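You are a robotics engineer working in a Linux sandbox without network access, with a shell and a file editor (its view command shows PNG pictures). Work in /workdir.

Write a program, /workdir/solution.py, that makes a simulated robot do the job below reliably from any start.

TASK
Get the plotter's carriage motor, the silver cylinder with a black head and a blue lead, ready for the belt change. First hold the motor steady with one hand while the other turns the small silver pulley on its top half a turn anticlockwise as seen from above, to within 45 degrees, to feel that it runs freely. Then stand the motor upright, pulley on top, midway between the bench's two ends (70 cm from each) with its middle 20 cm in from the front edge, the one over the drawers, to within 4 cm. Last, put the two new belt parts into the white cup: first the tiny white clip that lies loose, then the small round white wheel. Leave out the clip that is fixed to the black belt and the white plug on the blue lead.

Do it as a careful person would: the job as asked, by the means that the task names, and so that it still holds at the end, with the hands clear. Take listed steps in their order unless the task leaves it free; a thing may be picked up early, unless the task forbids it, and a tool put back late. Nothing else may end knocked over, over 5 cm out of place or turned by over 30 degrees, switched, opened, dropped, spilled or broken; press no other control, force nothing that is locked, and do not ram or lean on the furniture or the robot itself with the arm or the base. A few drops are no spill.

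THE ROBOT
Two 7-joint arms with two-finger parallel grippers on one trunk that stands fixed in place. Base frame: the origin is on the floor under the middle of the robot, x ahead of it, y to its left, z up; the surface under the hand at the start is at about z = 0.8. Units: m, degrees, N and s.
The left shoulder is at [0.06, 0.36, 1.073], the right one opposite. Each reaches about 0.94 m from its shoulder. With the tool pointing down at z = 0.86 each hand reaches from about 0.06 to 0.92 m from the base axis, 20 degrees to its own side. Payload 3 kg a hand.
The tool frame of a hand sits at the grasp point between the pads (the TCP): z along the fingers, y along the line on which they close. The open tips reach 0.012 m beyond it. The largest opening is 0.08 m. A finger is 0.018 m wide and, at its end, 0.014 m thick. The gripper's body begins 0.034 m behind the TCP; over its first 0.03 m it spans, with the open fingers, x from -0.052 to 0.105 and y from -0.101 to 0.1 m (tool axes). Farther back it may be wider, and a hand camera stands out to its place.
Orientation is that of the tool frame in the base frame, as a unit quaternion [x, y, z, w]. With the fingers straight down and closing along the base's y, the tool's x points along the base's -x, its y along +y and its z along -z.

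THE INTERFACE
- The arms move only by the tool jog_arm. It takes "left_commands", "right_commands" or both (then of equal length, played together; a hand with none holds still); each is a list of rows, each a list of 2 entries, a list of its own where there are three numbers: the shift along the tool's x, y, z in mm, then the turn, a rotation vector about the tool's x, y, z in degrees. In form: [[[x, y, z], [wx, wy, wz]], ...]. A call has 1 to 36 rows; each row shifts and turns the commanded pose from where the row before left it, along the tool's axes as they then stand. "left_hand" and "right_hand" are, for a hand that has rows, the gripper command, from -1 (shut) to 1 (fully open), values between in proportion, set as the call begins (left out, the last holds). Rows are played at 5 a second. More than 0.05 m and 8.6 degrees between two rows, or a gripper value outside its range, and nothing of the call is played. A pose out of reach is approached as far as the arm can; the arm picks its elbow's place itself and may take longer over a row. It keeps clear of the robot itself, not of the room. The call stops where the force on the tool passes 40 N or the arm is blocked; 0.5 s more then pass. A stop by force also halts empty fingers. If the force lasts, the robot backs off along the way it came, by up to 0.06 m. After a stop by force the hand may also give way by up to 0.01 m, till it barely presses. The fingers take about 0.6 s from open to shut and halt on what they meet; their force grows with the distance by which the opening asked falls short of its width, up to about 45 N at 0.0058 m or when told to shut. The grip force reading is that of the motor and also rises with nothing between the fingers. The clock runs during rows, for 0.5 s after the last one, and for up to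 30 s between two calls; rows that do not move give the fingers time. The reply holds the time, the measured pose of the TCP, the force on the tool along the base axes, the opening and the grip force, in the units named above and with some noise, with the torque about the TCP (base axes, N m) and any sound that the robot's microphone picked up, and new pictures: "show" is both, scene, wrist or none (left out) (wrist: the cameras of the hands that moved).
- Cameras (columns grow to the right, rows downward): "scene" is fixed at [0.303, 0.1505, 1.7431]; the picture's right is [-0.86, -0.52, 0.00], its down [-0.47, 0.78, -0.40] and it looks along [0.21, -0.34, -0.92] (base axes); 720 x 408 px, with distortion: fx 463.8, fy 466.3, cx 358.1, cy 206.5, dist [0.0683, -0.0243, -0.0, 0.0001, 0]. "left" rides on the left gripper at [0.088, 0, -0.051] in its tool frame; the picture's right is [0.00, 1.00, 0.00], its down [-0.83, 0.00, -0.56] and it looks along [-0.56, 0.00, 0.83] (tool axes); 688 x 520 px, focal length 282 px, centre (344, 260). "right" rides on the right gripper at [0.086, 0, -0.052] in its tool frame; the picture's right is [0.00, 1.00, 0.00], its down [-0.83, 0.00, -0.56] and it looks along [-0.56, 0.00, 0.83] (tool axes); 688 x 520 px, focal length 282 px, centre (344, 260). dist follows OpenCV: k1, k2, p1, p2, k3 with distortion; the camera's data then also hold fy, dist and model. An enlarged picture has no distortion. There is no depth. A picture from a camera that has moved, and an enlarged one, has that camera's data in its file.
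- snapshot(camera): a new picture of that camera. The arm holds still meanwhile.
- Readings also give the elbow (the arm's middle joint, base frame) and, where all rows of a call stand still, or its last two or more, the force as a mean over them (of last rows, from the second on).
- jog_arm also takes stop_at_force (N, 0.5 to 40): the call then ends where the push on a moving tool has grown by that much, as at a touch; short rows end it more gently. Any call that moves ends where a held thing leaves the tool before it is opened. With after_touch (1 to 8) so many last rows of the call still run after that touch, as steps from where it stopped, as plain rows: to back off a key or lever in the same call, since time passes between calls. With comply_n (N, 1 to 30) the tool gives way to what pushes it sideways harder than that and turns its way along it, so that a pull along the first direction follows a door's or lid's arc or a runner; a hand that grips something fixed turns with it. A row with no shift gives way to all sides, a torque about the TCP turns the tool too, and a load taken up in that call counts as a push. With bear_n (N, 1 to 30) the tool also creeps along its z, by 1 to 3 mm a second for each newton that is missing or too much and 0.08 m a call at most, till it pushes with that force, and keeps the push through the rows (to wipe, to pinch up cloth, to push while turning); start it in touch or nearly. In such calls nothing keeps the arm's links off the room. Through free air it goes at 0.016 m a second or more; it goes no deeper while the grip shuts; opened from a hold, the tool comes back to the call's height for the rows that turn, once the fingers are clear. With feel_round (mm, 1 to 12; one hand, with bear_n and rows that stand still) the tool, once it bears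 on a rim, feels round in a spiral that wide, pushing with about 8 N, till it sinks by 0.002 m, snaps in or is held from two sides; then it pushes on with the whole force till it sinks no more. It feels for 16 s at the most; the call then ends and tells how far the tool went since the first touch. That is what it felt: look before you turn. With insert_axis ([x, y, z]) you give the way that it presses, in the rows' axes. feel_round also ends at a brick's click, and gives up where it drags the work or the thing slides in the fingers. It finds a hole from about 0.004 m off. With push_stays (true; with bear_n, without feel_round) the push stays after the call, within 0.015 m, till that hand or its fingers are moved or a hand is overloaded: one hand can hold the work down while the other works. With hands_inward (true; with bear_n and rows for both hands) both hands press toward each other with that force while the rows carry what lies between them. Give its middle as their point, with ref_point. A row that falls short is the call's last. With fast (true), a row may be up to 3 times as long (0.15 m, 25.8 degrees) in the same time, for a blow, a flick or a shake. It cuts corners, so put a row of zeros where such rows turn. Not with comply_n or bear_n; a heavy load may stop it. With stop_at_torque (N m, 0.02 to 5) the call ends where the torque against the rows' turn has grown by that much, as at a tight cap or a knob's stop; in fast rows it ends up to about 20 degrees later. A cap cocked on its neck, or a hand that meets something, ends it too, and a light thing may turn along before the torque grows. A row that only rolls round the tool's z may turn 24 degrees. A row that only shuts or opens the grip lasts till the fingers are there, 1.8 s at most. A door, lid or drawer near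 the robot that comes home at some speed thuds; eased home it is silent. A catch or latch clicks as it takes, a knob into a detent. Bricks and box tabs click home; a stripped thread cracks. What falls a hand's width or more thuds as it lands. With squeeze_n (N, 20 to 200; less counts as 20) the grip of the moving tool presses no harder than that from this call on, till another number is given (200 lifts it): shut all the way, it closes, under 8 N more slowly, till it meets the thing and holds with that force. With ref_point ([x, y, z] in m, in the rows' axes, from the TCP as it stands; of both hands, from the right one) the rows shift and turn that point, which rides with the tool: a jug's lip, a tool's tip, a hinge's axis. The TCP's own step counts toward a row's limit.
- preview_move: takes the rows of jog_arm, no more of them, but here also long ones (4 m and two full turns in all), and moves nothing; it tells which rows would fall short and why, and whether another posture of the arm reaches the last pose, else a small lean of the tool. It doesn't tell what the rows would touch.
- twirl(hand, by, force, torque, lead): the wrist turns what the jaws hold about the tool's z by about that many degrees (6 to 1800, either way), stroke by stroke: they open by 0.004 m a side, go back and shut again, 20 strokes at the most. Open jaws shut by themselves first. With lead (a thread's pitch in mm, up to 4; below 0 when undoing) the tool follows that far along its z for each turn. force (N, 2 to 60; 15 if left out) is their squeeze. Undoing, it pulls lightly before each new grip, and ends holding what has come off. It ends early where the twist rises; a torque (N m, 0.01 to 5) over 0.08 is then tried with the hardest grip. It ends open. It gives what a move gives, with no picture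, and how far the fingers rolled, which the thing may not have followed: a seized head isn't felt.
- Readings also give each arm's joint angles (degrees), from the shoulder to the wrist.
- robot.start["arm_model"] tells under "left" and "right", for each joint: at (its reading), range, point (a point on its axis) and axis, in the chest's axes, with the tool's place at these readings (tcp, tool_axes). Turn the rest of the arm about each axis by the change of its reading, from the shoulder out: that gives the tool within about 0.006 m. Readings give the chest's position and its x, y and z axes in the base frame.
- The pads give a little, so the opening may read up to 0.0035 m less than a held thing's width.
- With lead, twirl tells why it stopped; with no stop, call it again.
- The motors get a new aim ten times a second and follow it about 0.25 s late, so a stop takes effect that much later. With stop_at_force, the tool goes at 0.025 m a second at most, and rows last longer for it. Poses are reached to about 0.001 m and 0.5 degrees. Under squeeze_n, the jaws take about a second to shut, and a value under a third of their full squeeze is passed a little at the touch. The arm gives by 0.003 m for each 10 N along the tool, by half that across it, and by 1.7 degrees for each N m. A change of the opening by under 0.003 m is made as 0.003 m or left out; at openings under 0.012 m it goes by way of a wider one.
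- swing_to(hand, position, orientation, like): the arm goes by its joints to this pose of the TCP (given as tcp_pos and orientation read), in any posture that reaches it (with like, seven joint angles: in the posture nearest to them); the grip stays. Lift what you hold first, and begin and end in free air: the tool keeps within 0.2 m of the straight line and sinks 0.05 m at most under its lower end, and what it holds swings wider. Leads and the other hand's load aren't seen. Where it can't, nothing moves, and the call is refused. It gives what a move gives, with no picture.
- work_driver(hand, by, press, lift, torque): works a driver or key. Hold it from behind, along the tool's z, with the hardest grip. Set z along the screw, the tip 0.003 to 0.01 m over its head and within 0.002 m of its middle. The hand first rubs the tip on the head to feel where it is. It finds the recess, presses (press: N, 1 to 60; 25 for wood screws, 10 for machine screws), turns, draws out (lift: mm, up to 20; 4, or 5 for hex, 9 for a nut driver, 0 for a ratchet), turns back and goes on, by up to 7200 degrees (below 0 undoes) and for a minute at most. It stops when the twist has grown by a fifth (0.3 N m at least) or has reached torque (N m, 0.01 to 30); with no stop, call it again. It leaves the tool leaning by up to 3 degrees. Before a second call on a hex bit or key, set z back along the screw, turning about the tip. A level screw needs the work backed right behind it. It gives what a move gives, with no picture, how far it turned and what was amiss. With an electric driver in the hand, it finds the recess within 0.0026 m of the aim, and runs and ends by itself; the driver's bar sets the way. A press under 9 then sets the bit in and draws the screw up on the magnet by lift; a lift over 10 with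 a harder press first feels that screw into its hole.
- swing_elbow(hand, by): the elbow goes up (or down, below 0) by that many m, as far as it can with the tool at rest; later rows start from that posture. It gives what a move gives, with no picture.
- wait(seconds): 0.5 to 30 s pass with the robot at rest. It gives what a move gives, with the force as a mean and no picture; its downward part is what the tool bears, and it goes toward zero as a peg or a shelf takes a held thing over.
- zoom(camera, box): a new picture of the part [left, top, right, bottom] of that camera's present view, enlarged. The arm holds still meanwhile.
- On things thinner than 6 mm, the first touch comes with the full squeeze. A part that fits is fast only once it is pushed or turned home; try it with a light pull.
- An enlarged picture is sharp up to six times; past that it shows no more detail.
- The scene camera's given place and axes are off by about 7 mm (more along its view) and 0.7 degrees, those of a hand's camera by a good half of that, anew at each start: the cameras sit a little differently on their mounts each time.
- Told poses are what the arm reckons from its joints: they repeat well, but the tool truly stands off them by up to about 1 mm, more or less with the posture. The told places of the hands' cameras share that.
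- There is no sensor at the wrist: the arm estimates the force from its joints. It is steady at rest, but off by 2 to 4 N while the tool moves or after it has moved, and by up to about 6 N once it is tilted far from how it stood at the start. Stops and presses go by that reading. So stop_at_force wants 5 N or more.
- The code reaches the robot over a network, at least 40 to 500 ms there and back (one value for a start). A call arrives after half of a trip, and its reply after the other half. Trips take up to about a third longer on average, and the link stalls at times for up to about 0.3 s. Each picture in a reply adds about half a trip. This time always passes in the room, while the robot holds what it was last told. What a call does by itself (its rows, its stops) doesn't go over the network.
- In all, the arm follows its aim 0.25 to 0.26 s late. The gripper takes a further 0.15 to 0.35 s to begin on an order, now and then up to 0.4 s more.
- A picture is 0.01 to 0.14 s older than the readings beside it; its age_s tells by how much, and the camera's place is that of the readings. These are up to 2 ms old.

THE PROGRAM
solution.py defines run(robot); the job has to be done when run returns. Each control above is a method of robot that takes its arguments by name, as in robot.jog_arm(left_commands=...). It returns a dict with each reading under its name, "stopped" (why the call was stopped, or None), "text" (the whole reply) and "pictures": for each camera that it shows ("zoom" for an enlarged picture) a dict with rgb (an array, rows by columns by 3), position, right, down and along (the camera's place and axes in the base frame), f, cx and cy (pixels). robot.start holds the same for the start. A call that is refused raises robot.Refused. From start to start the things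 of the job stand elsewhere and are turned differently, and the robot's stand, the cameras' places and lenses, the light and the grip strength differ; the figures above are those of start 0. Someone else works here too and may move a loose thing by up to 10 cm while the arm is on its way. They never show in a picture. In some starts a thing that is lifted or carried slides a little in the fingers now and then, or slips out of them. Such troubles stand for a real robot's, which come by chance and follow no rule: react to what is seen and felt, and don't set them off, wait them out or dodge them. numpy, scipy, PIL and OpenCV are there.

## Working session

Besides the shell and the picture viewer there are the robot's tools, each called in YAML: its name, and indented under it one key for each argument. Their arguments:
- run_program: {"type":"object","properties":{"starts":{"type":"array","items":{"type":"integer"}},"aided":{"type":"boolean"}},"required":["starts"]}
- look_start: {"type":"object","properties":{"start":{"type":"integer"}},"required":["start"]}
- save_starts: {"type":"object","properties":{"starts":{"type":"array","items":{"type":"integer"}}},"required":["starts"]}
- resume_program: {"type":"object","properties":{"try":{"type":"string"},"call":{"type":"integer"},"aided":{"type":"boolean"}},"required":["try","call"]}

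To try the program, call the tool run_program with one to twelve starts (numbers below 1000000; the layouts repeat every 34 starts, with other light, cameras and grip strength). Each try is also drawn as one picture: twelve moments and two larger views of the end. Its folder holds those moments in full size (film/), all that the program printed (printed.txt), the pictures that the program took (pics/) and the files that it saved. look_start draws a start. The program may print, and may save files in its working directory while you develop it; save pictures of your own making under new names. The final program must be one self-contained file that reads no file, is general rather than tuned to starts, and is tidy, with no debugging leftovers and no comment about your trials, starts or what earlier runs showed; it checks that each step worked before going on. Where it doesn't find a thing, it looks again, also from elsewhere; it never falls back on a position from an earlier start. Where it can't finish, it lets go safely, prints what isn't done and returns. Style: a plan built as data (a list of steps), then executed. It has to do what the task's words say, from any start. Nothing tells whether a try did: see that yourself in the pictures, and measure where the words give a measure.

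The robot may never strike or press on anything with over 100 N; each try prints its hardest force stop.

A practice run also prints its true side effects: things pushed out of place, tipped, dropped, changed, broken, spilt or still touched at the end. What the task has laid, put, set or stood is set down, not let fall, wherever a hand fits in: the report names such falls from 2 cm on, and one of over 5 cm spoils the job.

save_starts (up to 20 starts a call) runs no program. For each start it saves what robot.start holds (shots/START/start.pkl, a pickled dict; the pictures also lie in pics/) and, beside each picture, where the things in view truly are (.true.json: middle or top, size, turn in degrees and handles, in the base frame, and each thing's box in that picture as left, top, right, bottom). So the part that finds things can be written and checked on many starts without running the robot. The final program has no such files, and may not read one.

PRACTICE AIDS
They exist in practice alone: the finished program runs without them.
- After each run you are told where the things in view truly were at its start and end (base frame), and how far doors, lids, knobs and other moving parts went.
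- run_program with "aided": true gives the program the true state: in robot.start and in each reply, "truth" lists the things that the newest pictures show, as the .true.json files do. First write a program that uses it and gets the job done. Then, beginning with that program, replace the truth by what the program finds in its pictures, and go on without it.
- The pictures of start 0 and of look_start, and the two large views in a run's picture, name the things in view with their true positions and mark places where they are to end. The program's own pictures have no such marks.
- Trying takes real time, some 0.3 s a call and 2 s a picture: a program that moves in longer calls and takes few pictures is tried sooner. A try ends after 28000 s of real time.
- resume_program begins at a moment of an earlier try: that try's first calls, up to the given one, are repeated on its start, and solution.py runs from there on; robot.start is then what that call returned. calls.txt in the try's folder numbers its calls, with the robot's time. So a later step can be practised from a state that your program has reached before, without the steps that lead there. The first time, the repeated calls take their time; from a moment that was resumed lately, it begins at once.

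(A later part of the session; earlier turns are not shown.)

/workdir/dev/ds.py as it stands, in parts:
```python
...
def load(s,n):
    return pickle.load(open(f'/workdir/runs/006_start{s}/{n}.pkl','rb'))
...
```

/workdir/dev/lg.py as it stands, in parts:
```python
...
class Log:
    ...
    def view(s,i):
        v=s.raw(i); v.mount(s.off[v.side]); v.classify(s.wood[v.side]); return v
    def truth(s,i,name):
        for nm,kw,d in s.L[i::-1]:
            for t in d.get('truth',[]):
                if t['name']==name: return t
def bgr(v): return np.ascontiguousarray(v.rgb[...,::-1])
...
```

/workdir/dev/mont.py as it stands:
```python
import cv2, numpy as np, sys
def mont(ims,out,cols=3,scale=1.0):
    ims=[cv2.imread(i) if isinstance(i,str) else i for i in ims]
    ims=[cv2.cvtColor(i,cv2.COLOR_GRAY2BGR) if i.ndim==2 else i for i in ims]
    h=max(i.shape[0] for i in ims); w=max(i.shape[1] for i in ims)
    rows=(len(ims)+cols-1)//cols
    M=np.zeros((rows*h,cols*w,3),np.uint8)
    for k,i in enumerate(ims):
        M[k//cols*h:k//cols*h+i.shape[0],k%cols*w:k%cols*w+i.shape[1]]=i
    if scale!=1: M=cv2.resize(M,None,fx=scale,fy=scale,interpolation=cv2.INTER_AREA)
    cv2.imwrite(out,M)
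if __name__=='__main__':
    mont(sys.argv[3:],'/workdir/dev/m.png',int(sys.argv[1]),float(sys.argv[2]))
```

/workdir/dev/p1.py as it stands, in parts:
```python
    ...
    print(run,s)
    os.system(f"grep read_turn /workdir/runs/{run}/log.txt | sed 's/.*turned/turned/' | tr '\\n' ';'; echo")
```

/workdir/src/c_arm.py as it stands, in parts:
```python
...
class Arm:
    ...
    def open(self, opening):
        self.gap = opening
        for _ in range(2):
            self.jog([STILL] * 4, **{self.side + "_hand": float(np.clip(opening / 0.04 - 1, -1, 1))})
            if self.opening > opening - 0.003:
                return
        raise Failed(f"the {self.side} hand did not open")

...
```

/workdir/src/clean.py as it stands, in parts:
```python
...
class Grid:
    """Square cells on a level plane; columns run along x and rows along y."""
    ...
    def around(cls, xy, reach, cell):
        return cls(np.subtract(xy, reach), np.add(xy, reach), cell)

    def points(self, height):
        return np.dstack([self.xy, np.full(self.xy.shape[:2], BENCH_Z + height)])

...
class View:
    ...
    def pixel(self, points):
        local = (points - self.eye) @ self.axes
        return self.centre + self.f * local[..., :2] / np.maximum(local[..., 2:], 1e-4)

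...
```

```bash
cd /workdir/runs; for r in 1012 1013 1015 1016 1017; do echo "=== $r"; grep -v "find _\|] open\|locate _\|survey\|camera_off\|preview\|carry_to\|as_part.*None" 015_start$r/log.txt | cut -c1-170 | awk '/PLACED/{p=1} p||/TRUTH carriage/' | head -60; done
```

```text
=== 1012
[57 103s] PLACED wheel [0.58683333 0.0605    ] [-0.42294897  0.9061535 ]
[61 106s] locate_cup _ -> None area 0 at None
[65 110s] as_part ([0.5842 0.0609],90.0000,[0.0234 0.0234],0.8002,0.1217,38.0128,0.0000,1) wheel -> T(0.5842,0.0609,90,s0.85) 
[65 110s] as_part ([0.5845 0.0602],117.0506,[0.0253 0.0236],0.8327,0.0779,23.1526,0.0000,1) wheel -> T(0.5845,0.0602,117,s0.70) 
[65 110s] locate_part _ wheel -> (T(0.5842,0.0609,90,s0.85),<112>) 
[71 125s] creep right P(0.584,0.062,0.819,f60,p0) -> False at P(0.585,0.062,0.818,f60,p0) w 0.0411 F [-0.8, 1.1, 3.1]
[72 128s] shut right 25 -> 0.0150 at P(0.585,0.062,0.818,f60,p0) w 0.0150 F [-0.8, 1.1, 3.1]
[73 129s]    TRUTH spare idler pulley [0.585, 0.063, 0.846] 152.0 0 moved 39
[73 129s] carry _ right (P(0.584,0.062,0.859,f60,p0)) -> None top 0.859 w 0.0150 at P(0.585,0.062,0.858,f60,p0)
[74 129s] still_showing _ <49> -> 1.0000 
[74 129s] pick _ wheel T(0.5842,0.0609,90,s0.85) <112> -> right 
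[76 139s]    TRUTH spare idler pulley [0.548, -0.3, 0.876] 112.0 15 moved 366
[76 139s] carry _ right [29 P(0.584,0.062,0.859,f60,p0)..P(0.544,-0.302,0.888,f20,p15)] -> None top 0.888 w 0.0150 at P(0.544,-0.302,0.886,f20,p15)
[78 143s]    TRUTH spare idler pulley [0.562, -0.293, 0.823] 112.0 15 moved 55
[78 143s] creep right P(0.558,-0.295,0.835,f20,p15) -> False at P(0.558,-0.294,0.834,f20,p15) w 0.0150 F [-3.0, 0.1, 2.4]
[79 144s]    TRUTH spare idler pulley [0.562, -0.292, 0.811] 112.0 0 moved 12
[86 152s] locate_cup _ -> None area 560 at [0.013 0.004]
[90 155s] as_part ([ 0.6635 -0.3403],19.9831,[0.0162 0.0094],0.9661,0.0002,0.0000,0.0000,1) clip -> T(0.6635,-0.3403,20,s0.97) 
[90 155s] as_part ([ 0.6635 -0.3404],19.6538,[0.0162 0.0095],0.9732,0.0002,0.0000,0.0000,1) clip -> T(0.6635,-0.3404,20,s0.95) 
[90 155s] locate_part _ clip -> (T(0.6635,-0.3403,20,s0.97),[]) 
=== 1013
[55 88s] PLACED wheel [0.56264382 0.05428597] [0.14095853 0.9900155 ]
[59 91s] locate_cup _ -> None area 0 at None
[63 95s] as_part ([0.5604 0.0555],45.0000,[0.0235 0.0233],0.7952,0.1607,43.8901,0.0000,1) wheel -> T(0.5604,0.0555,45,s0.81) 
[63 95s] as_part ([0.5607 0.0547],108.4349,[0.0252 0.0237],0.7956,0.1087,29.4012,0.0000,1) wheel -> T(0.5607,0.0547,108,s0.71) 
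[63 95s] locate_part _ wheel -> (T(0.5604,0.0555,45,s0.81),<112>) 
[69 110s] creep right P(0.561,0.056,0.819,f-15,p0) -> False at P(0.562,0.056,0.820,f-15,p0) w 0.0416 F [-1.3, 0.2, 1.3]
[70 113s]    TRUTH spare idler pulley [0.56, 0.055, 0.807] -96.0 0 moved 2
[70 113s] shut right 25 -> 0.0148 at P(0.561,0.055,0.820,f-15,p0) w 0.0148 F [-0.6, -0.1, 0.3]
[71 114s]    TRUTH spare idler pulley [0.56, 0.055, 0.847] -96.0 0 moved 40
[71 114s] carry _ right (P(0.561,0.056,0.859,f-15,p-0)) -> None top 0.859 w 0.0148 at P(0.561,0.055,0.860,f-15,p0)
[72 114s] still_showing _ <56> -> 1.0000 
[72 114s] pick _ wheel T(0.5604,0.0555,45,s0.81) <112> -> right 
[74 122s]    TRUTH spare idler pulley [0.542, -0.305, 0.88] -122.0 15 moved 362
[74 122s] carry _ right [25 P(0.561,0.056,0.859,f-15,p-0)..P(0.546,-0.307,0.893,f-40,p-15)] -> None top 0.893 w 0.0148 at P(0.545,-0.308,0.892,f-40,p-15)
[76 126s]    TRUTH spare idler pulley [0.531, -0.294, 0.824] -122.0 15 moved 59
[76 126s] creep right P(0.534,-0.296,0.835,f-40,p-15) -> False at P(0.534,-0.297,0.836,f-40,p-15) w 0.0148 F [-0.2, -0.6, 1.9]
[77 127s]    TRUTH spare idler pulley [0.532, -0.295, 0.811] -121.0 0 moved 13
[84 134s] locate_cup _ -> None area 554 at [-0.009  0.006]
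[88 137s] as_part ([ 0.6132 -0.4097],72.5528,[0.0158 0.0092],0.8514,0.0092,0.0000,0.0000,1) clip -> T(0.6132,-0.4097,73,s0.84) 
[88 137s] as_part ([ 0.6132 -0.4099],72.5528,[0.0162 0.0093],0.9694,0.0012,0.0000,0.0000,1) clip -> T(0.6132,-0.4099,73,s0.96) 
[88 137s] locate_part _ clip -> (T(0.6132,-0.4099,73,s0.96),<253>) 
[97 154s] creep right P(0.614,-0.407,0.814,f73,p0) -> False at P(0.613,-0.407,0.815,f72,p0) w 0.0270 F [-0.4, -1.3, 1.9]
[98 157s] shut right 25 -> 0.0084 at P(0.613,-0.407,0.815,f72,p0) w 0.0084 F [-0.4, -1.3, 1.9]
[98 157s] pick _ clip T(0.6132,-0.4099,73,s0.96) <253> -> right 
[104 167s]    TRUTH spare belt clip [0.519, 0.017, 0.841] 12.0 1 moved 437
[105 169s]    TRUTH spare belt clip [0.571, 0.064, 0.866] 15.0 0 moved 74
[105 169s] carry _ right [35 P(0.614,-0.407,0.814,f73,p-0)..P(0.569,0.065,0.870,f-255,p0)] -> None top 0.880 w 0.0084 at P(0.571,0.066,0.871,f-256,p0)
[106 175s]    TRUTH spare belt clip [0.571, 0.064, 0.813] 15.0 0 moved 53
[106 175s] creep right P(0.569,0.066,0.815,f-255,p0) -> False at P(0.570,0.066,0.818,f-255,p0) w 0.0084 F [0.3, 1.1, 3.0]
[107 178s]    TRUTH carriage motor [0.653, -0.07, 0.859] -86.0 6 moved 7
[107 178s]    TRUTH spare belt clip [0.575, 0.046, 0.814] 15.0 1 moved 18
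[107 178s]    TRUTH motor lead plug [0.493, 0.062, 0.806] 79.0 90 moved 2
[108 178s] creep right P(0.573,0.048,0.814,f-255,p0) -> False at P(0.575,0.049,0.817,f-256,p0) w 0.0084 F [0.6, 0.8, 2.8]
[109 180s]    TRUTH spare belt clip [0.57, 0.075, 0.808] 28.0 90 moved 29
[109 180s]    TRUTH motor lead plug [0.491, 0.061, 0.806] 79.0 90 moved 2
[110 183s]    TRUTH carriage motor [0.648, -0.067, 0.859] -86.0 0 moved 5
[110 183s] set_down _ right [0.5732 0.0481 0.8152] -> None 
[110 183s] PLACED clip [0.57467459 0.04231674] [-0.25146113  0.9678674 ]
[114 185s] locate_cup _ -> None area 909 at [-0.009  0.007]
[121 192s] as_part ([0.5674 0.0746],116.5651,[0.0215 0.0094],0.7896,0.0000,0.0000,0.0000,1) clip -> T(0.5674,0.0746,117,s0.99) 
[121 192s] as_part ([0.5674 0.0746],116.5651,[0.0215 0.0094],0.7909,0.0000,0.0000,0.0000,1) clip -> T(0.5674,0.0746,117,s0.99) 
[121 192s] locate_part _ clip -> (T(0.5674,0.0746,117,s0.99),<130>) 
[127 207s] creep right P(0.568,0.075,0.815,f-63,p0) -> False at P(0.567,0.074,0.815,f-63,p0) w 0.0262 F [-0.5, -0.8, 2.9]
[128 210s]    TRUTH spare belt clip [0.568, 0.074, 0.808] 27.0 90 moved 2
[128 210s] shut right 25 -> 0.0084 at P(0.568,0.074,0.816,f-63,p1) w 0.0084 F [-0.5, -0.9, 3.4]
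[128 210s] pick _ clip T(0.5674,0.0746,117,s0.99) <130> -> right 
[130 219s]    TRUTH spare belt clip [0.541, -0.301, 0.876] -9.0 90 moved 382
[130 219s] carry _ right [25 P(0.568,0.075,0.815,f-63,p-0)..P(0.539,-0.300,0.882,f-100,p0)] -> None top 0.884 w 0.0084 at P(0.541,-0.301,0.884,f-100,p0)
[132 222s]    TRUTH spare belt clip [0.541, -0.302, 0.836] -9.0 90 moved 40
[132 222s] creep right P(0.540,-0.301,0.842,f-100,p0) -> False at P(0.541,-0.301,0.844,f-100,p0) w 0.0084 F [-0.8, -0.7, 0.7]
[133 224s]    TRUTH spare belt clip [0.55, -0.307, 0.808] -70.0 90 moved 30
[140 230s] locate_cup _ -> None area 1011 at [ 0.    -0.002]
=== 1015
[113 147s] PLACED wheel [0.52028571 0.06728571] [-0.11510691  0.99335311]
[117 150s] locate_cup _ -> None area 0 at None
[121 152s] as_part ([0.5177 0.0647],149.9314,[0.0236 0.0219],0.8166,0.0910,20.2494,0.0000,1) wheel -> T(0.5177,0.0647,150,s0.80) 
[121 152s] as_part ([0.5182 0.0654],135.0000,[0.0236 0.0235],0.8098,0.0761,14.3246,0.0000,1) wheel -> T(0.5182,0.0654,135,s0.89) 
[121 152s] locate_part _ wheel -> (T(0.5182,0.0654,135,s0.89),<166>) 
[127 165s] creep right P(0.519,0.065,0.819,f-30,p0) -> False at P(0.518,0.065,0.819,f-30,p0) w 0.0410 F [-0.1, -0.5, 2.2]
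[128 168s]    TRUTH spare idler pulley [0.519, 0.064, 0.807] -142.0 0 moved 2
[128 168s]    TRUTH motor lead plug [0.468, 0.106, 0.806] 58.0 90 moved 4
[128 168s] shut right 25 -> 0.0150 at P(0.518,0.065,0.819,f-30,p-0) w 0.0150 F [-0.7, 0.1, 1.2]
[129 170s]    TRUTH spare idler pulley [0.519, 0.065, 0.846] -142.0 0 moved 39
[129 170s]    TRUTH motor lead plug [0.48, 0.091, 0.811] 61.0 49 moved 20
[129 170s] carry _ right (P(0.519,0.065,0.859,f-30,p-0)) -> None top 0.859 w 0.0150 at P(0.517,0.065,0.859,f-30,p-0)
[130 170s] still_showing _ <41> -> 0.6098 
[130 170s] pick _ wheel T(0.5182,0.0654,135,s0.89) <166> -> right 
[132 177s]    TRUTH rinsing cup [0.619, -0.197, 0.828] 133.0 0 moved 9
[132 177s]    TRUTH spare idler pulley [0.612, -0.188, 0.878] -53.0 8 moved 271
[132 177s]    TRUTH motor lead plug [0.569, -0.207, 0.845] 163.0 50 moved 313
[132 177s] carry _ right [22 P(0.519,0.065,0.859,f-30,p-0)..P(0.613,-0.191,0.890,f60,p8)] -> None top 0.890 w 0.0150 at P(0.611,-0.191,0.890,f60,p8)
[135 181s]    TRUTH rinsing cup [0.626, -0.199, 0.828] 138.0 0 moved 7
[135 181s]    TRUTH spare idler pulley [0.619, -0.193, 0.878] -53.0 8 moved 9
[135 181s]    TRUTH motor lead plug [0.576, -0.212, 0.845] 163.0 49 moved 9
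[135 181s] carry _ right [6 P(0.613,-0.191,0.890,f60,p8)..P(0.620,-0.196,0.890,f60,p8)] -> None top 0.890 w 0.0150 at P(0.618,-0.195,0.890,f60,p8)
[138 187s]    TRUTH carriage motor [0.601, -0.072, 0.859] -55.0 0 moved 7
[138 187s]    TRUTH rinsing cup [0.632, -0.197, 0.828] 136.0 0 moved 6
[138 187s]    TRUTH spare idler pulley [0.627, -0.206, 0.881] -152.0 15 moved 16
[138 187s]    TRUTH motor lead plug [0.584, -0.191, 0.86] 69.0 64 moved 28
[138 187s] carry _ right [19 P(0.620,-0.196,0.890,f60,p8)..P(0.630,-0.207,0.893,f-40,p-15)] -> None top 0.893 w 0.0150 at P(0.628,-0.207,0.894,f-40,p-15)
[141 191s]    TRUTH spare idler pulley [0.633, -0.202, 0.882] -152.0 15 moved 8
[141 191s]    TRUTH motor lead plug [0.591, -0.185, 0.861] 71.0 64 moved 7
[141 191s] carry _ right [6 P(0.630,-0.207,0.893,f-40,p-15)..P(0.636,-0.203,0.893,f-40,p-15)] -> None top 0.893 w 0.0150 at P(0.635,-0.203,0.894,f-40,p-15)
[143 194s]    TRUTH spare idler pulley [0.62, -0.192, 0.824] -152.0 15 moved 59
[143 194s]    TRUTH motor lead plug [0.596, -0.192, 0.863] 76.0 103 moved 9
[143 194s] creep right P(0.624,-0.193,0.835,f-40,p-15) -> False at P(0.622,-0.193,0.836,f-40,p-15) w 0.0150 F [-0.4, 0.8, 2.1]
[144 196s]    TRUTH rinsing cup [0.63, -0.198, 0.828] 138.0 0 moved 2
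[144 196s]    TRUTH spare idler pulley [0.62, -0.192, 0.811] -153.0 0 moved 13
[144 196s]    TRUTH motor lead plug [0.601, -0.201, 0.861] 85.0 106 moved 10
[145 198s]    TRUTH motor lead plug [0.6, -0.199, 0.862] 86.0 104 moved 2
[146 199s]    TRUTH motor lead plug [0.599, -0.201, 0.862] 84.0 106 moved 2
[147 202s]    TRUTH motor lead plug [0.601, -0.202, 0.861] 83.0 108 moved 2
[151 203s] locate_cup _ -> None area 968 at [-0.004  0.   ]
[155 206s] as_part ([ 0.5688 -0.2866],26.5651,[0.0161 0.0075],0.9464,0.0118,0.0000,0.0000,1) clip -> T(0.5688,-0.2866,27,s0.80) 
[155 206s] as_part ([ 0.5692 -0.2874],26.5651,[0.0161 0.0093],0.9726,0.0000,0.0000,0.0000,1) clip -> T(0.5692,-0.2874,27,s0.97) 
[155 206s] locate_part _ clip -> (T(0.5692,-0.2874,27,s0.97),<11>) 
[164 221s] creep right P(0.570,-0.288,0.814,f27,p0) -> False at P(0.569,-0.288,0.814,f26,p0) w 0.0270 F [-0.3, 0.9, 1.8]
[165 224s] shut right 25 -> 0.0084 at P(0.569,-0.288,0.814,f26,p0) w 0.0084 F [-0.2, 0.8, 1.7]
[165 224s] pick _ clip T(0.5692,-0.2874,27,s0.97) <11> -> right 
[167 228s]    TRUTH spare belt clip [0.632, -0.2, 0.856] -24.0 1 moved 116
[167 228s]    TRUTH spare idler pulley [0.618, -0.192, 0.811] -153.0 0 moved 2
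[167 228s]    TRUTH motor lead plug [0.601, -0.202, 0.856] 64.0 136 moved 5
[167 228s] carry _ right [10 P(0.570,-0.288,0.814,f27,p0)..P(0.631,-0.201,0.859,f67,p0)] -> None top 0.879 w 0.0084 at P(0.631,-0.202,0.859,f66,p0)
[168 233s]    TRUTH spare belt clip [0.632, -0.2, 0.828] -24.0 1 moved 28
[168 233s]    TRUTH rinsing cup [0.627, -0.198, 0.828] 138.0 0 moved 2
[168 233s]    TRUTH motor lead plug [0.602, -0.199, 0.832] 74.0 149 moved 24
[168 233s] STOP stopped in row 18 (right hand): the force on the tool changed by as much as was asked; the commanded pose now 
[168 233s] creep right P(0.631,-0.201,0.814,f67,p0) -> True at P(0.631,-0.201,0.831,f66,p0) w 0.0084 F [-0.9, 0.5, 5.2]
[169 235s]    TRUTH spare belt clip [0.641, -0.185, 0.826] -23.0 1 moved 18
[169 235s]    TRUTH rinsing cup [0.635, -0.185, 0.827] 138.0 0 moved 15
[169 235s]    TRUTH spare idler pulley [0.626, -0.178, 0.81] -152.0 0 moved 16
[169 235s]    TRUTH motor lead plug [0.611, -0.187, 0.829] 65.0 145 moved 15
[171 240s]    TRUTH spare belt clip [0.525, -0.229, 0.829] -56.0 2 moved 125
=== 1016
[60 111s] PLACED wheel [0.65978956 0.06987076] [-0.42852475  0.90353004]
[64 114s] locate_cup _ -> None area 0 at None
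[68 117s] as_part ([0.6594 0.0706],90.0000,[0.0231 0.0231],0.8077,0.0975,25.1450,0.0000,1) wheel -> T(0.6594,0.0706,90,s0.83) 
[68 117s] as_part ([0.6594 0.0704],120.9638,[0.0237 0.0236],0.7910,0.0792,23.0803,0.0000,1) wheel -> T(0.6594,0.0704,121,s0.90) 
[68 117s] locate_part _ wheel -> (T(0.6594,0.0704,121,s0.90),<129>) 
[74 134s] creep right P(0.658,0.071,0.820,f61,p12) -> False at P(0.658,0.070,0.821,f61,p12) w 0.0420 F [-2.0, -2.0, -1.7]
[75 137s] shut right 25 -> 0.0145 at P(0.658,0.070,0.821,f61,p12) w 0.0145 F [-2.0, -2.0, -1.7]
[76 138s]    TRUTH spare idler pulley [0.656, 0.065, 0.845] 174.0 0 moved 39
[76 138s] carry _ right (P(0.654,0.063,0.859,f61,p12)) -> None top 0.859 w 0.0145 at P(0.654,0.063,0.859,f61,p12)
[77 138s] still_showing _ <42> -> 1.0000 
[77 138s] pick _ wheel T(0.6594,0.0704,121,s0.90) <129> -> right 
[79 148s]    TRUTH spare idler pulley [0.612, -0.295, 0.873] 153.0 3 moved 365
[79 148s] carry _ right [25 P(0.654,0.063,0.859,f61,p12)..P(0.609,-0.296,0.887,f40,p15)] -> None top 0.917 w 0.0145 at P(0.609,-0.297,0.887,f40,p15)
[81 152s]    TRUTH spare idler pulley [0.621, -0.283, 0.82] 153.0 3 moved 55
[81 152s] creep right P(0.619,-0.285,0.834,f40,p15) -> False at P(0.618,-0.285,0.834,f40,p15) w 0.0145 F [0.4, -0.8, -0.2]
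[82 153s]    TRUTH spare idler pulley [0.62, -0.284, 0.811] 153.0 0 moved 9
[89 161s] locate_cup _ -> None area 574 at [0.006 0.008]
[93 163s] as_part ([ 0.5233 -0.329 ],129.3693,[0.0161 0.0092],0.9753,0.0010,0.0000,0.0000,1) clip -> T(0.5233,-0.3290,129,s0.97) 
[93 163s] as_part ([ 0.5233 -0.3291],129.0939,[0.0163 0.0094],0.9666,0.0006,0.0000,0.0000,1) clip -> T(0.5233,-0.3291,129,s0.96) 
[93 163s] locate_part _ clip -> (T(0.5233,-0.3290,129,s0.97),[[ 0.5813 -0.317   0.804 ]]) 
[102 179s] creep right P(0.522,-0.330,0.816,f54,p12) -> False at P(0.522,-0.331,0.816,f54,p12) w 0.0375 F [-0.9, -0.3, -1.0]
[103 182s] shut right 25 -> 0.0165 at P(0.522,-0.330,0.816,f54,p12) w 0.0165 F [-1.3, -1.0, -1.4]
[103 182s] pick _ clip T(0.5233,-0.3290,129,s0.97) [[ 0.5813 -0.317   0.804 ]] -> right 
[105 190s]    TRUTH spare belt clip [0.691, 0.038, 0.878] 135.0 0 moved 409
[105 190s] carry _ right [26 P(0.522,-0.330,0.816,f54,p12)..P(0.688,0.039,0.884,f-31,p12)] -> None top 0.884 w 0.0165 at P(0.689,0.039,0.882,f-31,p12)
[106 194s]    TRUTH spare belt clip [0.698, 0.034, 0.842] 135.0 0 moved 37
[106 194s] STOP stopped in row 20 (right hand): the force on the tool changed by as much as was asked; the commanded pose now 
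[106 194s] creep right P(0.700,0.031,0.816,f-31,p12) -> True at P(0.696,0.035,0.847,f-31,p12) w 0.0165 F [-0.7, -2.0, -3.5]
[107 198s]    TRUTH carriage motor [0.761, -0.054, 0.836] -87.0 79 moved 67
[107 198s]    TRUTH spare belt clip [0.717, 0.02, 0.811] 135.0 0 moved 39
[107 198s]    TRUTH motor lead plug [0.556, 0.066, 0.806] 88.0 90 moved 4
[108 199s]    TRUTH carriage motor [0.766, -0.035, 0.838] -64.0 91 moved 20
[108 199s] creep right P(0.716,0.022,0.815,f-31,p12) -> False at P(0.715,0.021,0.815,f-31,p12) w 0.0165 F [1.2, -0.9, 1.2]
[110 203s] set_down _ right [0.7159 0.0223 0.8162] -> None 
[110 203s] PLACED clip [0.72107845 0.01927076] [-0.86044675  0.50954037]
[114 206s] locate_cup _ -> None area 534 at [0.007 0.005]
[118 210s] as_part ([0.7171 0.0188],45.0000,[0.0159 0.009 ],0.8919,0.1854,41.6276,0.0000,1) clip -> T(0.7171,0.0188,45,s0.71) 
[118 210s] locate_part _ clip -> (T(0.7171,0.0188,45,s0.71),<811>) 
[129 223s] creep right P(0.717,0.021,0.819,f-60,p12) -> False at P(0.716,0.021,0.819,f-60,p12) w 0.0375 F [-0.6, 0.0, 0.4]
[130 226s] shut right 25 -> 0.0163 at P(0.716,0.021,0.819,f-60,p12) w 0.0163 F [-0.6, 0.1, 0.5]
[131 228s]    TRUTH spare belt clip [0.712, 0.027, 0.85] 134.0 0 moved 40
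[131 228s] carry _ right (P(0.713,0.028,0.858,f-60,p12)) -> None top 0.858 w 0.0163 at P(0.711,0.028,0.858,f-60,p12)
[132 228s] still_showing _ <59> -> 0.7627 
[132 228s] pick _ clip T(0.7171,0.0188,45,s0.71) <811> -> right 
[134 237s]    TRUTH spare belt clip [0.612, -0.296, 0.878] 102.0 2 moved 340
[134 237s] carry _ right [32 P(0.713,0.028,0.858,f-60,p12)..P(0.615,-0.298,0.889,f-80,p8)] -> None top 0.889 w 0.0150 at P(0.612,-0.298,0.887,f-80,p8)
[136 240s]    TRUTH spare belt clip [0.614, -0.301, 0.834] 102.0 2 moved 44
[136 240s] creep right P(0.616,-0.304,0.845,f-80,p8) -> False at P(0.614,-0.303,0.844,f-80,p8) w 0.0150 F [1.0, 1.2, 0.7]
[137 242s]    TRUTH spare belt clip [0.618, -0.309, 0.808] -74.0 90 moved 27
[144 249s] locate_cup _ -> None area 842 at [0.007 0.   ]
[248 429s] locate RAISED Failed('the motor was not found')
[250 433s] let_go _ -> None 
[357 612s] locate RAISED Failed('the motor was not found')
[359 621s] let_go _ -> None 
[468 821s] locate RAISED Failed('the motor was not found')
[470 824s] let_go _ -> None 
=== 1017
[63 98s] PLACED wheel [0.61337277 0.12175608] [-0.35641432  0.93432801]
[67 101s] locate_cup _ -> None area 0 at None
[71 105s] as_part ([0.6097 0.1263],135.0000,[0.0233 0.0233],0.7922,0.1148,31.4692,0.0000,1) wheel -> T(0.6097,0.1263,135,s0.85) 
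[71 105s] as_part ([0.6099 0.1261],92.6026,[0.0239 0.0237],0.8270,0.0824,22.1969,0.0000,1) wheel -> T(0.6099,0.1261,93,s0.83) 
[71 105s] locate_part _ wheel -> (T(0.6097,0.1263,135,s0.85),<108>) 
[77 123s] creep right P(0.610,0.128,0.819,f-240,p0) -> False at P(0.611,0.128,0.819,f-240,p-0) w 0.0419 F [-0.4, 1.3, 3.6]
[78 126s] shut right 25 -> 0.0149 at P(0.611,0.128,0.819,f-240,p-0) w 0.0149 F [-0.5, 1.3, 3.6]
[79 128s]    TRUTH spare idler pulley [0.61, 0.128, 0.847] 76.0 0 moved 40
[79 128s] carry _ right (P(0.610,0.128,0.859,f-240,p0)) -> None top 0.859 w 0.0149 at P(0.610,0.128,0.859,f-240,p-0)
[80 128s] still_showing _ <37> -> 1.0000 
[80 128s] pick _ wheel T(0.6097,0.1263,135,s0.85) <108> -> right 
[82 137s]    TRUTH spare idler pulley [0.557, -0.241, 0.877] 38.0 14 moved 374
[83 139s]    TRUTH spare idler pulley [0.605, -0.272, 0.877] 35.0 15 moved 57
[83 139s] carry _ right [33 P(0.610,0.128,0.859,f-240,p0)..P(0.606,-0.268,0.888,f80,p-15)] -> None top 0.893 w 0.0149 at P(0.606,-0.268,0.888,f80,p-15)
[85 142s]    TRUTH spare idler pulley [0.602, -0.283, 0.824] 35.0 15 moved 54
[85 142s] creep right P(0.604,-0.280,0.835,f80,p-15) -> False at P(0.603,-0.280,0.835,f80,p-15) w 0.0149 F [-0.3, 1.8, 1.4]
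[86 144s]    TRUTH spare idler pulley [0.603, -0.284, 0.811] 36.0 0 moved 13
[93 151s] locate_cup _ -> None area 494 at [-0.001 -0.016]
[107 160s] as_part ([ 0.7209 -0.0776],143.8807,[0.016  0.0091],0.9719,0.0036,0.0000,0.0000,1) clip -> T(0.7209,-0.0776,144,s0.97) 
[107 160s] as_part ([ 0.7208 -0.0778],143.1301,[0.016  0.0095],0.9595,0.0006,0.0000,0.0000,1) clip -> T(0.7208,-0.0778,143,s0.97) 
[107 160s] locate_part _ clip -> (T(0.7209,-0.0776,144,s0.97),[]) 
[116 178s] creep right P(0.719,-0.083,0.817,f-111,p-35) -> False at P(0.719,-0.083,0.817,f-111,p-35) w 0.0370 F [0.7, -0.5, -0.8]
[117 182s]    TRUTH spare belt clip [0.72, -0.08, 0.811] 71.0 2 moved 3
[117 182s] shut right 25 -> 0.0152 at P(0.719,-0.082,0.818,f-111,p-35) w 0.0152 F [1.4, -0.4, 0.9]
[117 182s] pick _ clip T(0.7209,-0.0776,144,s0.97) [] -> right 
[119 192s]    TRUTH spare belt clip [0.526, -0.073, 0.877] -169.0 2 moved 205
[120 196s]    TRUTH spare belt clip [0.543, 0.044, 0.806] 71.0 91 moved 138
[120 196s] STOP stopped in row 18 (right hand): the held thing left the tool; the commanded pose is now the measured one
[120 196s] SOUND ['heard: thud']
[120 196s] carry RAISED Failed('stopped in row 18 (right hand): the held thing left the tool; the commanded pose is now the measured one')
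[121 196s]    TRUTH spare belt clip [0.543, 0.043, 0.804] 67.0 90 moved 2
[123 206s] carry RAISED Failed('the clip slipped out')
[123 206s] set_aside RAISED Failed('the clip slipped out')
[123 206s] let_go RAISED Failed('the clip slipped out')
[125 210s] let_go _ -> None 
[132 214s] as_part ([0.5417 0.0412],66.8014,[0.0205 0.0159],0.9376,0.0000,0.0000,0.0000,1) clip -> T(0.5417,0.0412,67,s0.94) 
[132 214s] as_part ([0.5418 0.0411],66.8014,[0.0206 0.0161],0.9291,0.0000,0.0000,0.0000,1) clip -> T(0.5418,0.0411,67,s0.95) 
[132 214s] locate_part _ clip -> (T(0.5418,0.0411,67,s0.95),<44>) 
[141 228s] creep right P(0.542,0.042,0.814,f-23,p0) -> False at P(0.544,0.043,0.814,f-23,p-0) w 0.0389 F [1.1, 2.9, 1.0]
[142 231s] shut right 25 -> 0.0201 at P(0.544,0.043,0.814,f-23,p-0) w 0.0201 F [1.1, 3.0, 1.0]
[142 231s] pick _ clip T(0.5418,0.0411,67,s0.95) <44> -> right 
[144 234s]    TRUTH spare belt clip [0.58, 0.122, 0.83] -86.0 90 moved 90
[144 234s] carry _ right [11 P(0.542,0.042,0.814,f-23,p-0)..P(0.579,0.120,0.839,f-71,p-0)] -> None top 0.839 w 0.0201 at P(0.580,0.122,0.840,f-71,p-0)
[145 238s]    TRUTH spare belt clip [0.58, 0.122, 0.806] -84.0 90 moved 24
[145 238s] creep right P(0.579,0.120,0.815,f-71,p-0) -> False at P(0.581,0.122,0.815,f-71,p-0) w 0.0201 F [1.0, -0.6, 2.1]
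[146 240s]    TRUTH spare belt clip [0.586, 0.105, 0.805] -78.0 90 moved 18
[146 240s]    TRUTH motor lead plug [0.504, 0.109, 0.806] 76.0 90 moved 11
[147 240s] creep right P(0.585,0.103,0.813,f-71,p-0) -> False at P(0.586,0.105,0.814,f-71,p-0) w 0.0201 F [-0.7, 0.5, 2.3]
[148 242s]    TRUTH motor lead plug [0.495, 0.099, 0.806] 82.0 90 moved 13
[149 244s]    TRUTH motor lead plug [0.5, 0.098, 0.806] 90.0 90 moved 5
[149 244s] set_down _ right [0.585  0.1032 0.8146] -> None 
[149 244s] PLACED clip [0.58691822 0.09748335] [-0.32453643  0.9458732 ]
[153 247s] locate_cup _ -> None area 506 at [ 0.001 -0.017]
[167 256s] as_part ([0.5849 0.1038],18.4349,[0.0207 0.0159],0.9389,0.1882,50.8524,0.0000,1) clip -> T(0.5849,0.1038,18,s0.76) 
[167 256s] as_part ([0.5857 0.1038],18.4349,[0.0223 0.0164],0.9181,0.1572,44.8010,0.0000,1) clip -> T(0.5857,0.1038,18,s0.69) 
[167 256s] locate_part _ clip -> (T(0.5849,0.1038,18,s0.76),<96>) 
[174 274s] creep right P(0.581,0.105,0.819,f-177,p-24) -> False at P(0.581,0.105,0.819,f-177,p-24) w 0.0383 F [-3.0, 0.1, 1.8]
[175 278s] shut right 25 -> 0.0152 at P(0.581,0.105,0.819,f-177,p-24) w 0.0152 F [-3.0, 0.2, 1.8]
[176 279s]    TRUTH spare belt clip [0.569, 0.104, 0.841] 68.0 90 moved 39
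[176 279s] carry _ right (P(0.565,0.104,0.855,f-177,p-24)) -> None top 0.855 w 0.0152 at P(0.565,0.103,0.855,f-177,p-24)
```

```bash
cd /workdir/dev; python3 lg.py 3 0.8 rgb 015_start1015:120,121,126,130 015_start1012:74 015_start1016:132 015_start1013:84,114,140
```

```text
(no output)
```

View /workdir/dev/m.png

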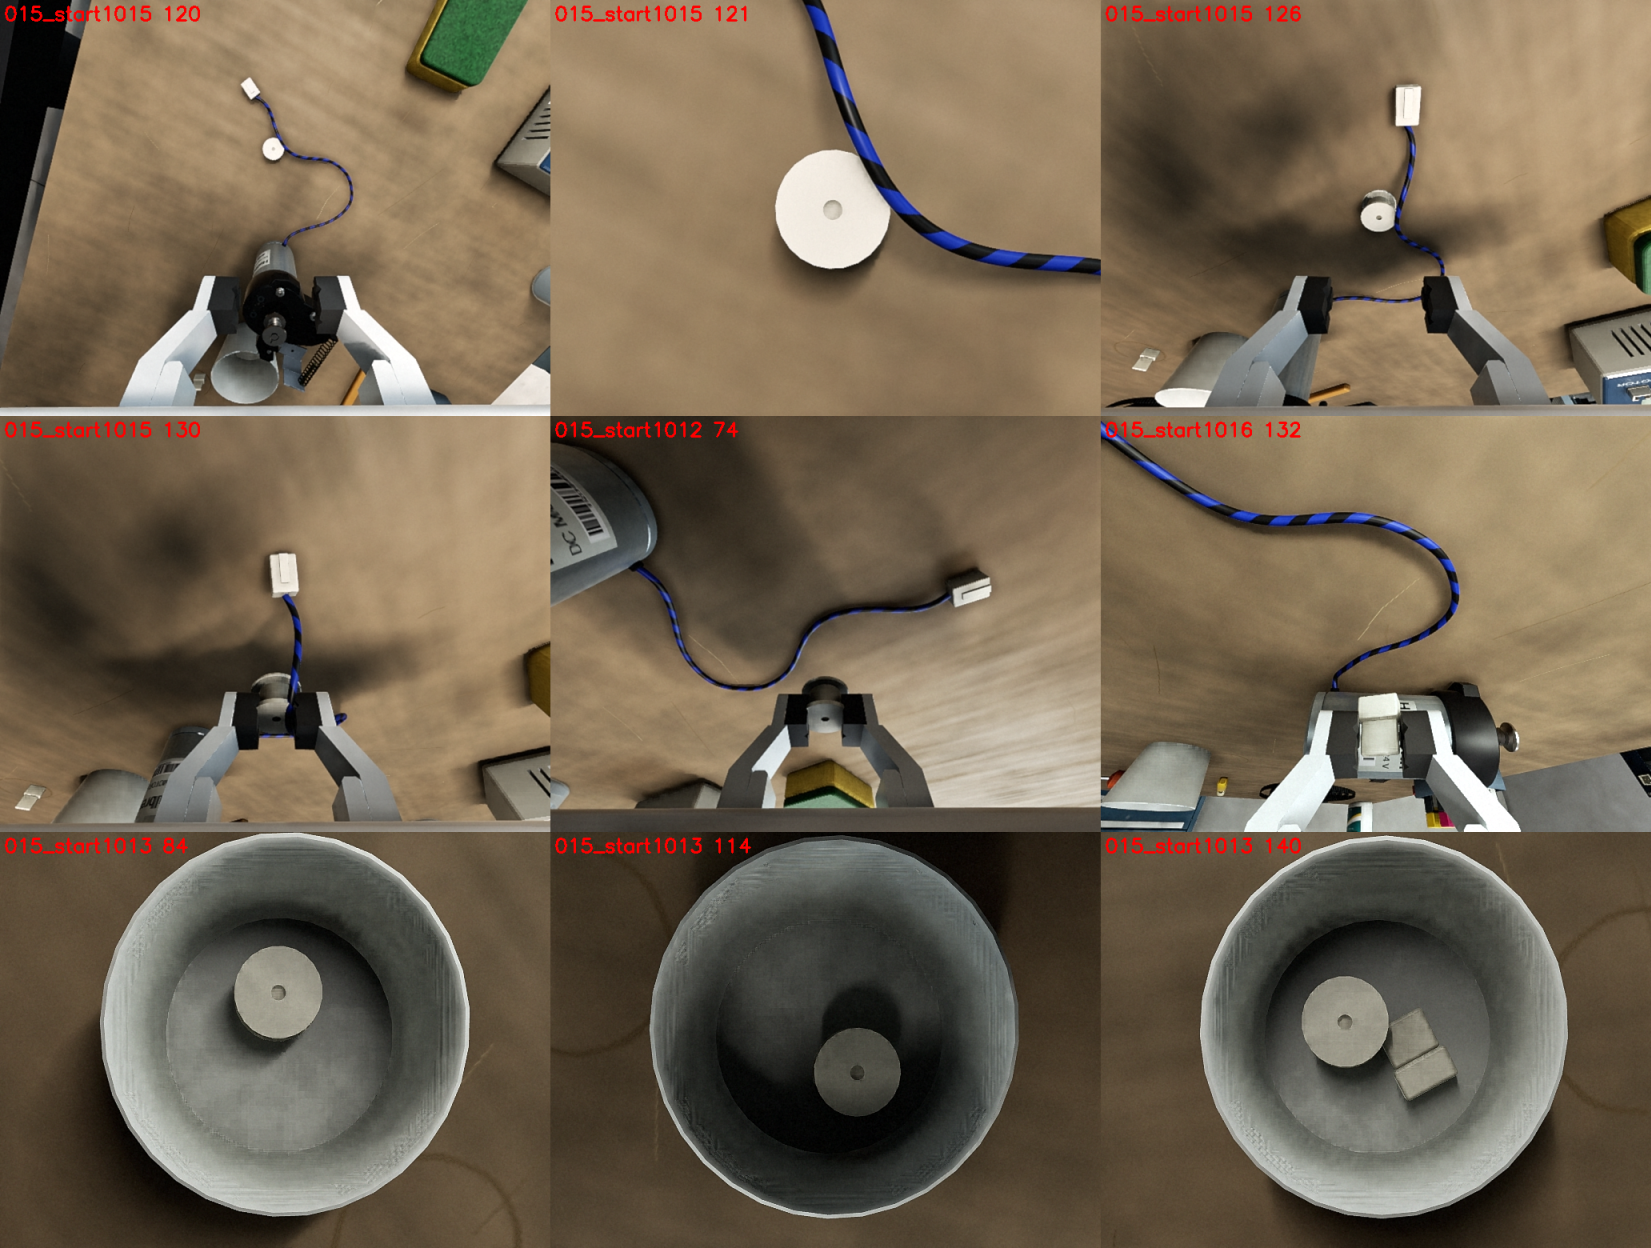

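```bash
cd /workdir/dev; ls ../shots | tr '\n' ' '; ls ../shots/29 ../shots/29/pics; python3 - <<'E'
import json,glob,numpy as np,cv2
from mont import mont
ims=[]
for s in range(34):
    T={}
    for f in glob.glob(f'/workdir/shots/{s}/pics/*.true.json'):
        j=json.load(open(f)); j=j if isinstance(j,list) else j.get('things',j)
        for t in j: T[t['name']]=t
    g=lambda n:T.get(n,{}).get('centre')
    print(s,'motor',g('carriage motor'),T.get('carriage motor',{}).get('yaw'),'lead',g('motor lead'),'plug',g('motor lead plug'),'wheel',g('spare idler pulley'),'clip',g('spare belt clip'))
E
```

```text
0 1 10 11 12 13 14 15 16 17 18 19 2 20 21 22 23 24 25 26 27 28 29 3 30 31 32 33 34 35 36 37 38 39 4 5 6 7 8 9 ../shots/29:
pics
start.pkl

../shots/29/pics:
000_left.json
000_left.png
000_left.true.json
000_right.json
000_right.png
000_right.true.json
000_scene.json
000_scene.png
000_scene.true.json
0 motor [0.605, -0.085, 0.859] -109.0 lead [0.607, 0.035, 0.803] plug [0.501, 0.093, 0.806] wheel [0.513, 0.162, 0.807] clip [0.553, -0.366, 0.81]
1 motor [0.648, -0.066, 0.859] -90.0 lead [0.611, 0.048, 0.803] plug [0.492, 0.069, 0.806] wheel [0.537, 0.197, 0.807] clip [0.575, -0.162, 0.81]
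2 motor [0.697, -0.066, 0.859] -90.0 lead [0.661, 0.048, 0.803] plug [0.542, 0.069, 0.806] wheel [0.611, 0.276, 0.807] clip [0.783, -0.074, 0.81]
3 motor [0.698, -0.016, 0.859] -90.0 lead [0.661, 0.098, 0.803] plug [0.542, 0.119, 0.806] wheel [0.583, 0.233, 0.807] clip [0.556, -0.278, 0.81]
4 motor [0.648, -0.116, 0.859] -90.0 lead [0.611, -0.002, 0.803] plug [0.492, 0.019, 0.806] wheel [0.562, 0.083, 0.807] clip [0.763, -0.283, 0.81]
5 motor [0.647, -0.066, 0.859] -90.0 lead [0.612, 0.05, 0.803] plug [0.492, 0.069, 0.806] wheel [0.555, 0.056, 0.807] clip [0.718, -0.074, 0.81]
6 motor [0.648, -0.066, 0.859] -90.0 lead [0.611, 0.048, 0.803] plug None wheel [0.552, 0.257, 0.807] clip [0.59, -0.41, 0.81]
7 motor [0.646, -0.094, 0.859] -95.0 lead [0.621, 0.023, 0.803] plug [0.504, 0.055, 0.806] wheel [0.564, 0.209, 0.807] clip [0.622, -0.3, 0.81]
8 motor [0.626, -0.084, 0.859] -104.0 lead [0.617, 0.035, 0.803] plug [0.507, 0.084, 0.806] wheel [0.557, 0.12, 0.807] clip [0.466, 0.004, 0.81]
9 motor [0.598, -0.066, 0.859] -90.0 lead [0.561, 0.048, 0.803] plug [0.442, 0.069, 0.806] wheel [0.486, 0.052, 0.807] clip [0.46, -0.359, 0.81]
10 motor [0.597, -0.066, 0.859] -90.0 lead None plug None wheel [0.481, 0.14, 0.807] clip [0.486, -0.308, 0.81]
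11 motor [0.648, -0.016, 0.859] -90.0 lead [0.611, 0.098, 0.803] plug [0.492, 0.119, 0.806] wheel [0.557, 0.166, 0.807] clip [0.593, -0.182, 0.81]
12 motor [0.648, -0.016, 0.859] -90.0 lead [0.611, 0.098, 0.803] plug [0.492, 0.119, 0.806] wheel [0.559, 0.278, 0.807] clip [0.48, -0.346, 0.81]
13 motor [0.591, 0.005, 0.859] -88.0 lead [0.551, 0.117, 0.803] plug [0.431, 0.134, 0.806] wheel [0.488, 0.084, 0.807] clip [0.579, -0.35, 0.81]
14 motor [0.652, 0.002, 0.859] -97.0 lead [0.63, 0.12, 0.803] plug [0.515, 0.157, 0.806] wheel [0.536, 0.269, 0.807] clip [0.574, -0.084, 0.81]
15 motor [0.598, -0.066, 0.859] -90.0 lead None plug [0.442, 0.069, 0.806] wheel [0.497, 0.215, 0.807] clip [0.662, -0.14, 0.81]
16 motor [0.599, -0.037, 0.859] -156.0 lead None plug [0.658, 0.16, 0.806] wheel [0.517, 0.288, 0.807] clip [0.484, -0.292, 0.81]
17 motor [0.632, -0.031, 0.859] -120.0 lead [0.658, 0.085, 0.803] plug [0.566, 0.164, 0.806] wheel [0.544, 0.269, 0.807] clip [0.492, -0.27, 0.81]
18 motor [0.598, -0.016, 0.859] -90.0 lead [0.561, 0.098, 0.803] plug [0.442, 0.119, 0.806] wheel [0.503, 0.294, 0.807] clip [0.706, -0.037, 0.81]
19 motor [0.597, -0.066, 0.859] -90.0 lead [0.561, 0.048, 0.803] plug [0.442, 0.069, 0.806] wheel [0.519, 0.154, 0.807] clip [0.446, -0.14, 0.81]
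20 motor [0.698, -0.035, 0.859] -72.0 lead [0.628, 0.061, 0.803] plug [0.508, 0.044, 0.806] wheel [0.61, 0.243, 0.807] clip [0.695, -0.386, 0.81]
21 motor [0.703, -0.063, 0.859] -95.0 lead [0.678, 0.054, 0.803] plug [0.561, 0.086, 0.806] wheel [0.589, 0.024, 0.807] clip [0.674, -0.464, 0.81]
22 motor [0.645, 0.022, 0.859] -90.0 lead [0.61, 0.136, 0.803] plug [0.491, 0.159, 0.806] wheel [0.537, 0.198, 0.807] clip [0.781, -0.246, 0.81]
23 motor [0.648, -0.016, 0.859] -90.0 lead [0.61, 0.097, 0.803] plug [0.492, 0.119, 0.806] wheel [0.551, 0.118, 0.807] clip [0.763, -0.106, 0.81]
24 motor [0.647, -0.066, 0.859] -90.0 lead [0.612, 0.054, 0.803] plug [0.492, 0.069, 0.806] wheel [0.556, 0.065, 0.807] clip [0.548, -0.111, 0.81]
25 motor [0.689, -0.018, 0.859] -111.0 lead [0.696, 0.101, 0.803] plug [0.593, 0.164, 0.806] wheel [0.612, 0.219, 0.807] clip [0.708, -0.348, 0.81]
26 motor [0.648, -0.066, 0.859] -90.0 lead [0.611, 0.048, 0.803] plug [0.492, 0.069, 0.806] wheel [0.553, 0.14, 0.807] clip [0.664, -0.341, 0.81]
27 motor [0.648, -0.066, 0.859] -90.0 lead [0.61, 0.047, 0.803] plug [0.491, 0.068, 0.806] wheel [0.551, 0.076, 0.807] clip [0.614, -0.409, 0.81]
28 motor [0.677, -0.079, 0.859] -103.0 lead [0.668, 0.04, 0.803] plug [0.557, 0.088, 0.806] wheel [0.6, 0.284, 0.807] clip [0.584, -0.156, 0.81]
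29 motor [0.598, -0.066, 0.859] -90.0 lead [0.559, 0.05, 0.808] plug [0.442, 0.069, 0.806] wheel [0.49, 0.068, 0.807] clip [0.571, -0.287, 0.81]
30 motor [0.698, -0.066, 0.859] -90.0 lead [0.661, 0.048, 0.803] plug [0.542, 0.069, 0.806] wheel [0.606, 0.245, 0.807] clip [0.524, -0.329, 0.81]
31 motor [0.648, -0.016, 0.859] -90.0 lead [0.611, 0.098, 0.803] plug [0.492, 0.119, 0.806] wheel [0.568, 0.317, 0.807] clip [0.723, -0.08, 0.81]
32 motor [0.698, -0.116, 0.859] -90.0 lead [0.661, -0.002, 0.803] plug [0.542, 0.019, 0.806] wheel [0.618, 0.214, 0.807] clip [0.539, -0.284, 0.81]
33 motor [0.698, -0.066, 0.859] -90.0 lead [0.661, 0.048, 0.803] plug [0.542, 0.069, 0.806] wheel [0.605, 0.28, 0.807] clip [0.818, -0.203, 0.81]
```

```bash
cd /workdir/dev; cat > q10.py <<'E'
from lg import *
import re
ims=[]
for run in sys.argv[1:]:
    g=Log(run); t=open(f'/workdir/runs/{run}/log.txt').read()
    im=int(re.search(r'\[(\d+) \S+ locate _ motor',t).group(1))
    iw=int(re.search(r'\[(\d+) \S+ locate_part _ wheel -> \(',t).group(1))
    for i in (im,iw-1):
        v=g.view(i); w=g.truth(i,'spare idler pulley')['centre']
        grid=Grid.around(np.array(w[:2])+[0.03,-0.03],0.12,0.0007); px=v.pixel(grid.points(0.005)).astype(np.float32)
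        o=cv2.remap(bgr(v),px,None,cv2.INTER_LINEAR)[::-1].copy()
        cv2.putText(o,f'{run[9:]} {i}',(5,25),0,0.8,(0,0,255),2); ims.append(o)
mont(ims,'/workdir/dev/m.png',4,1.0)
E
python3 q10.py 010_start5 010_start9 010_start24 012_start27 010_start29 012_start13 012_start21 010_start23
```

```text
(no output)
```

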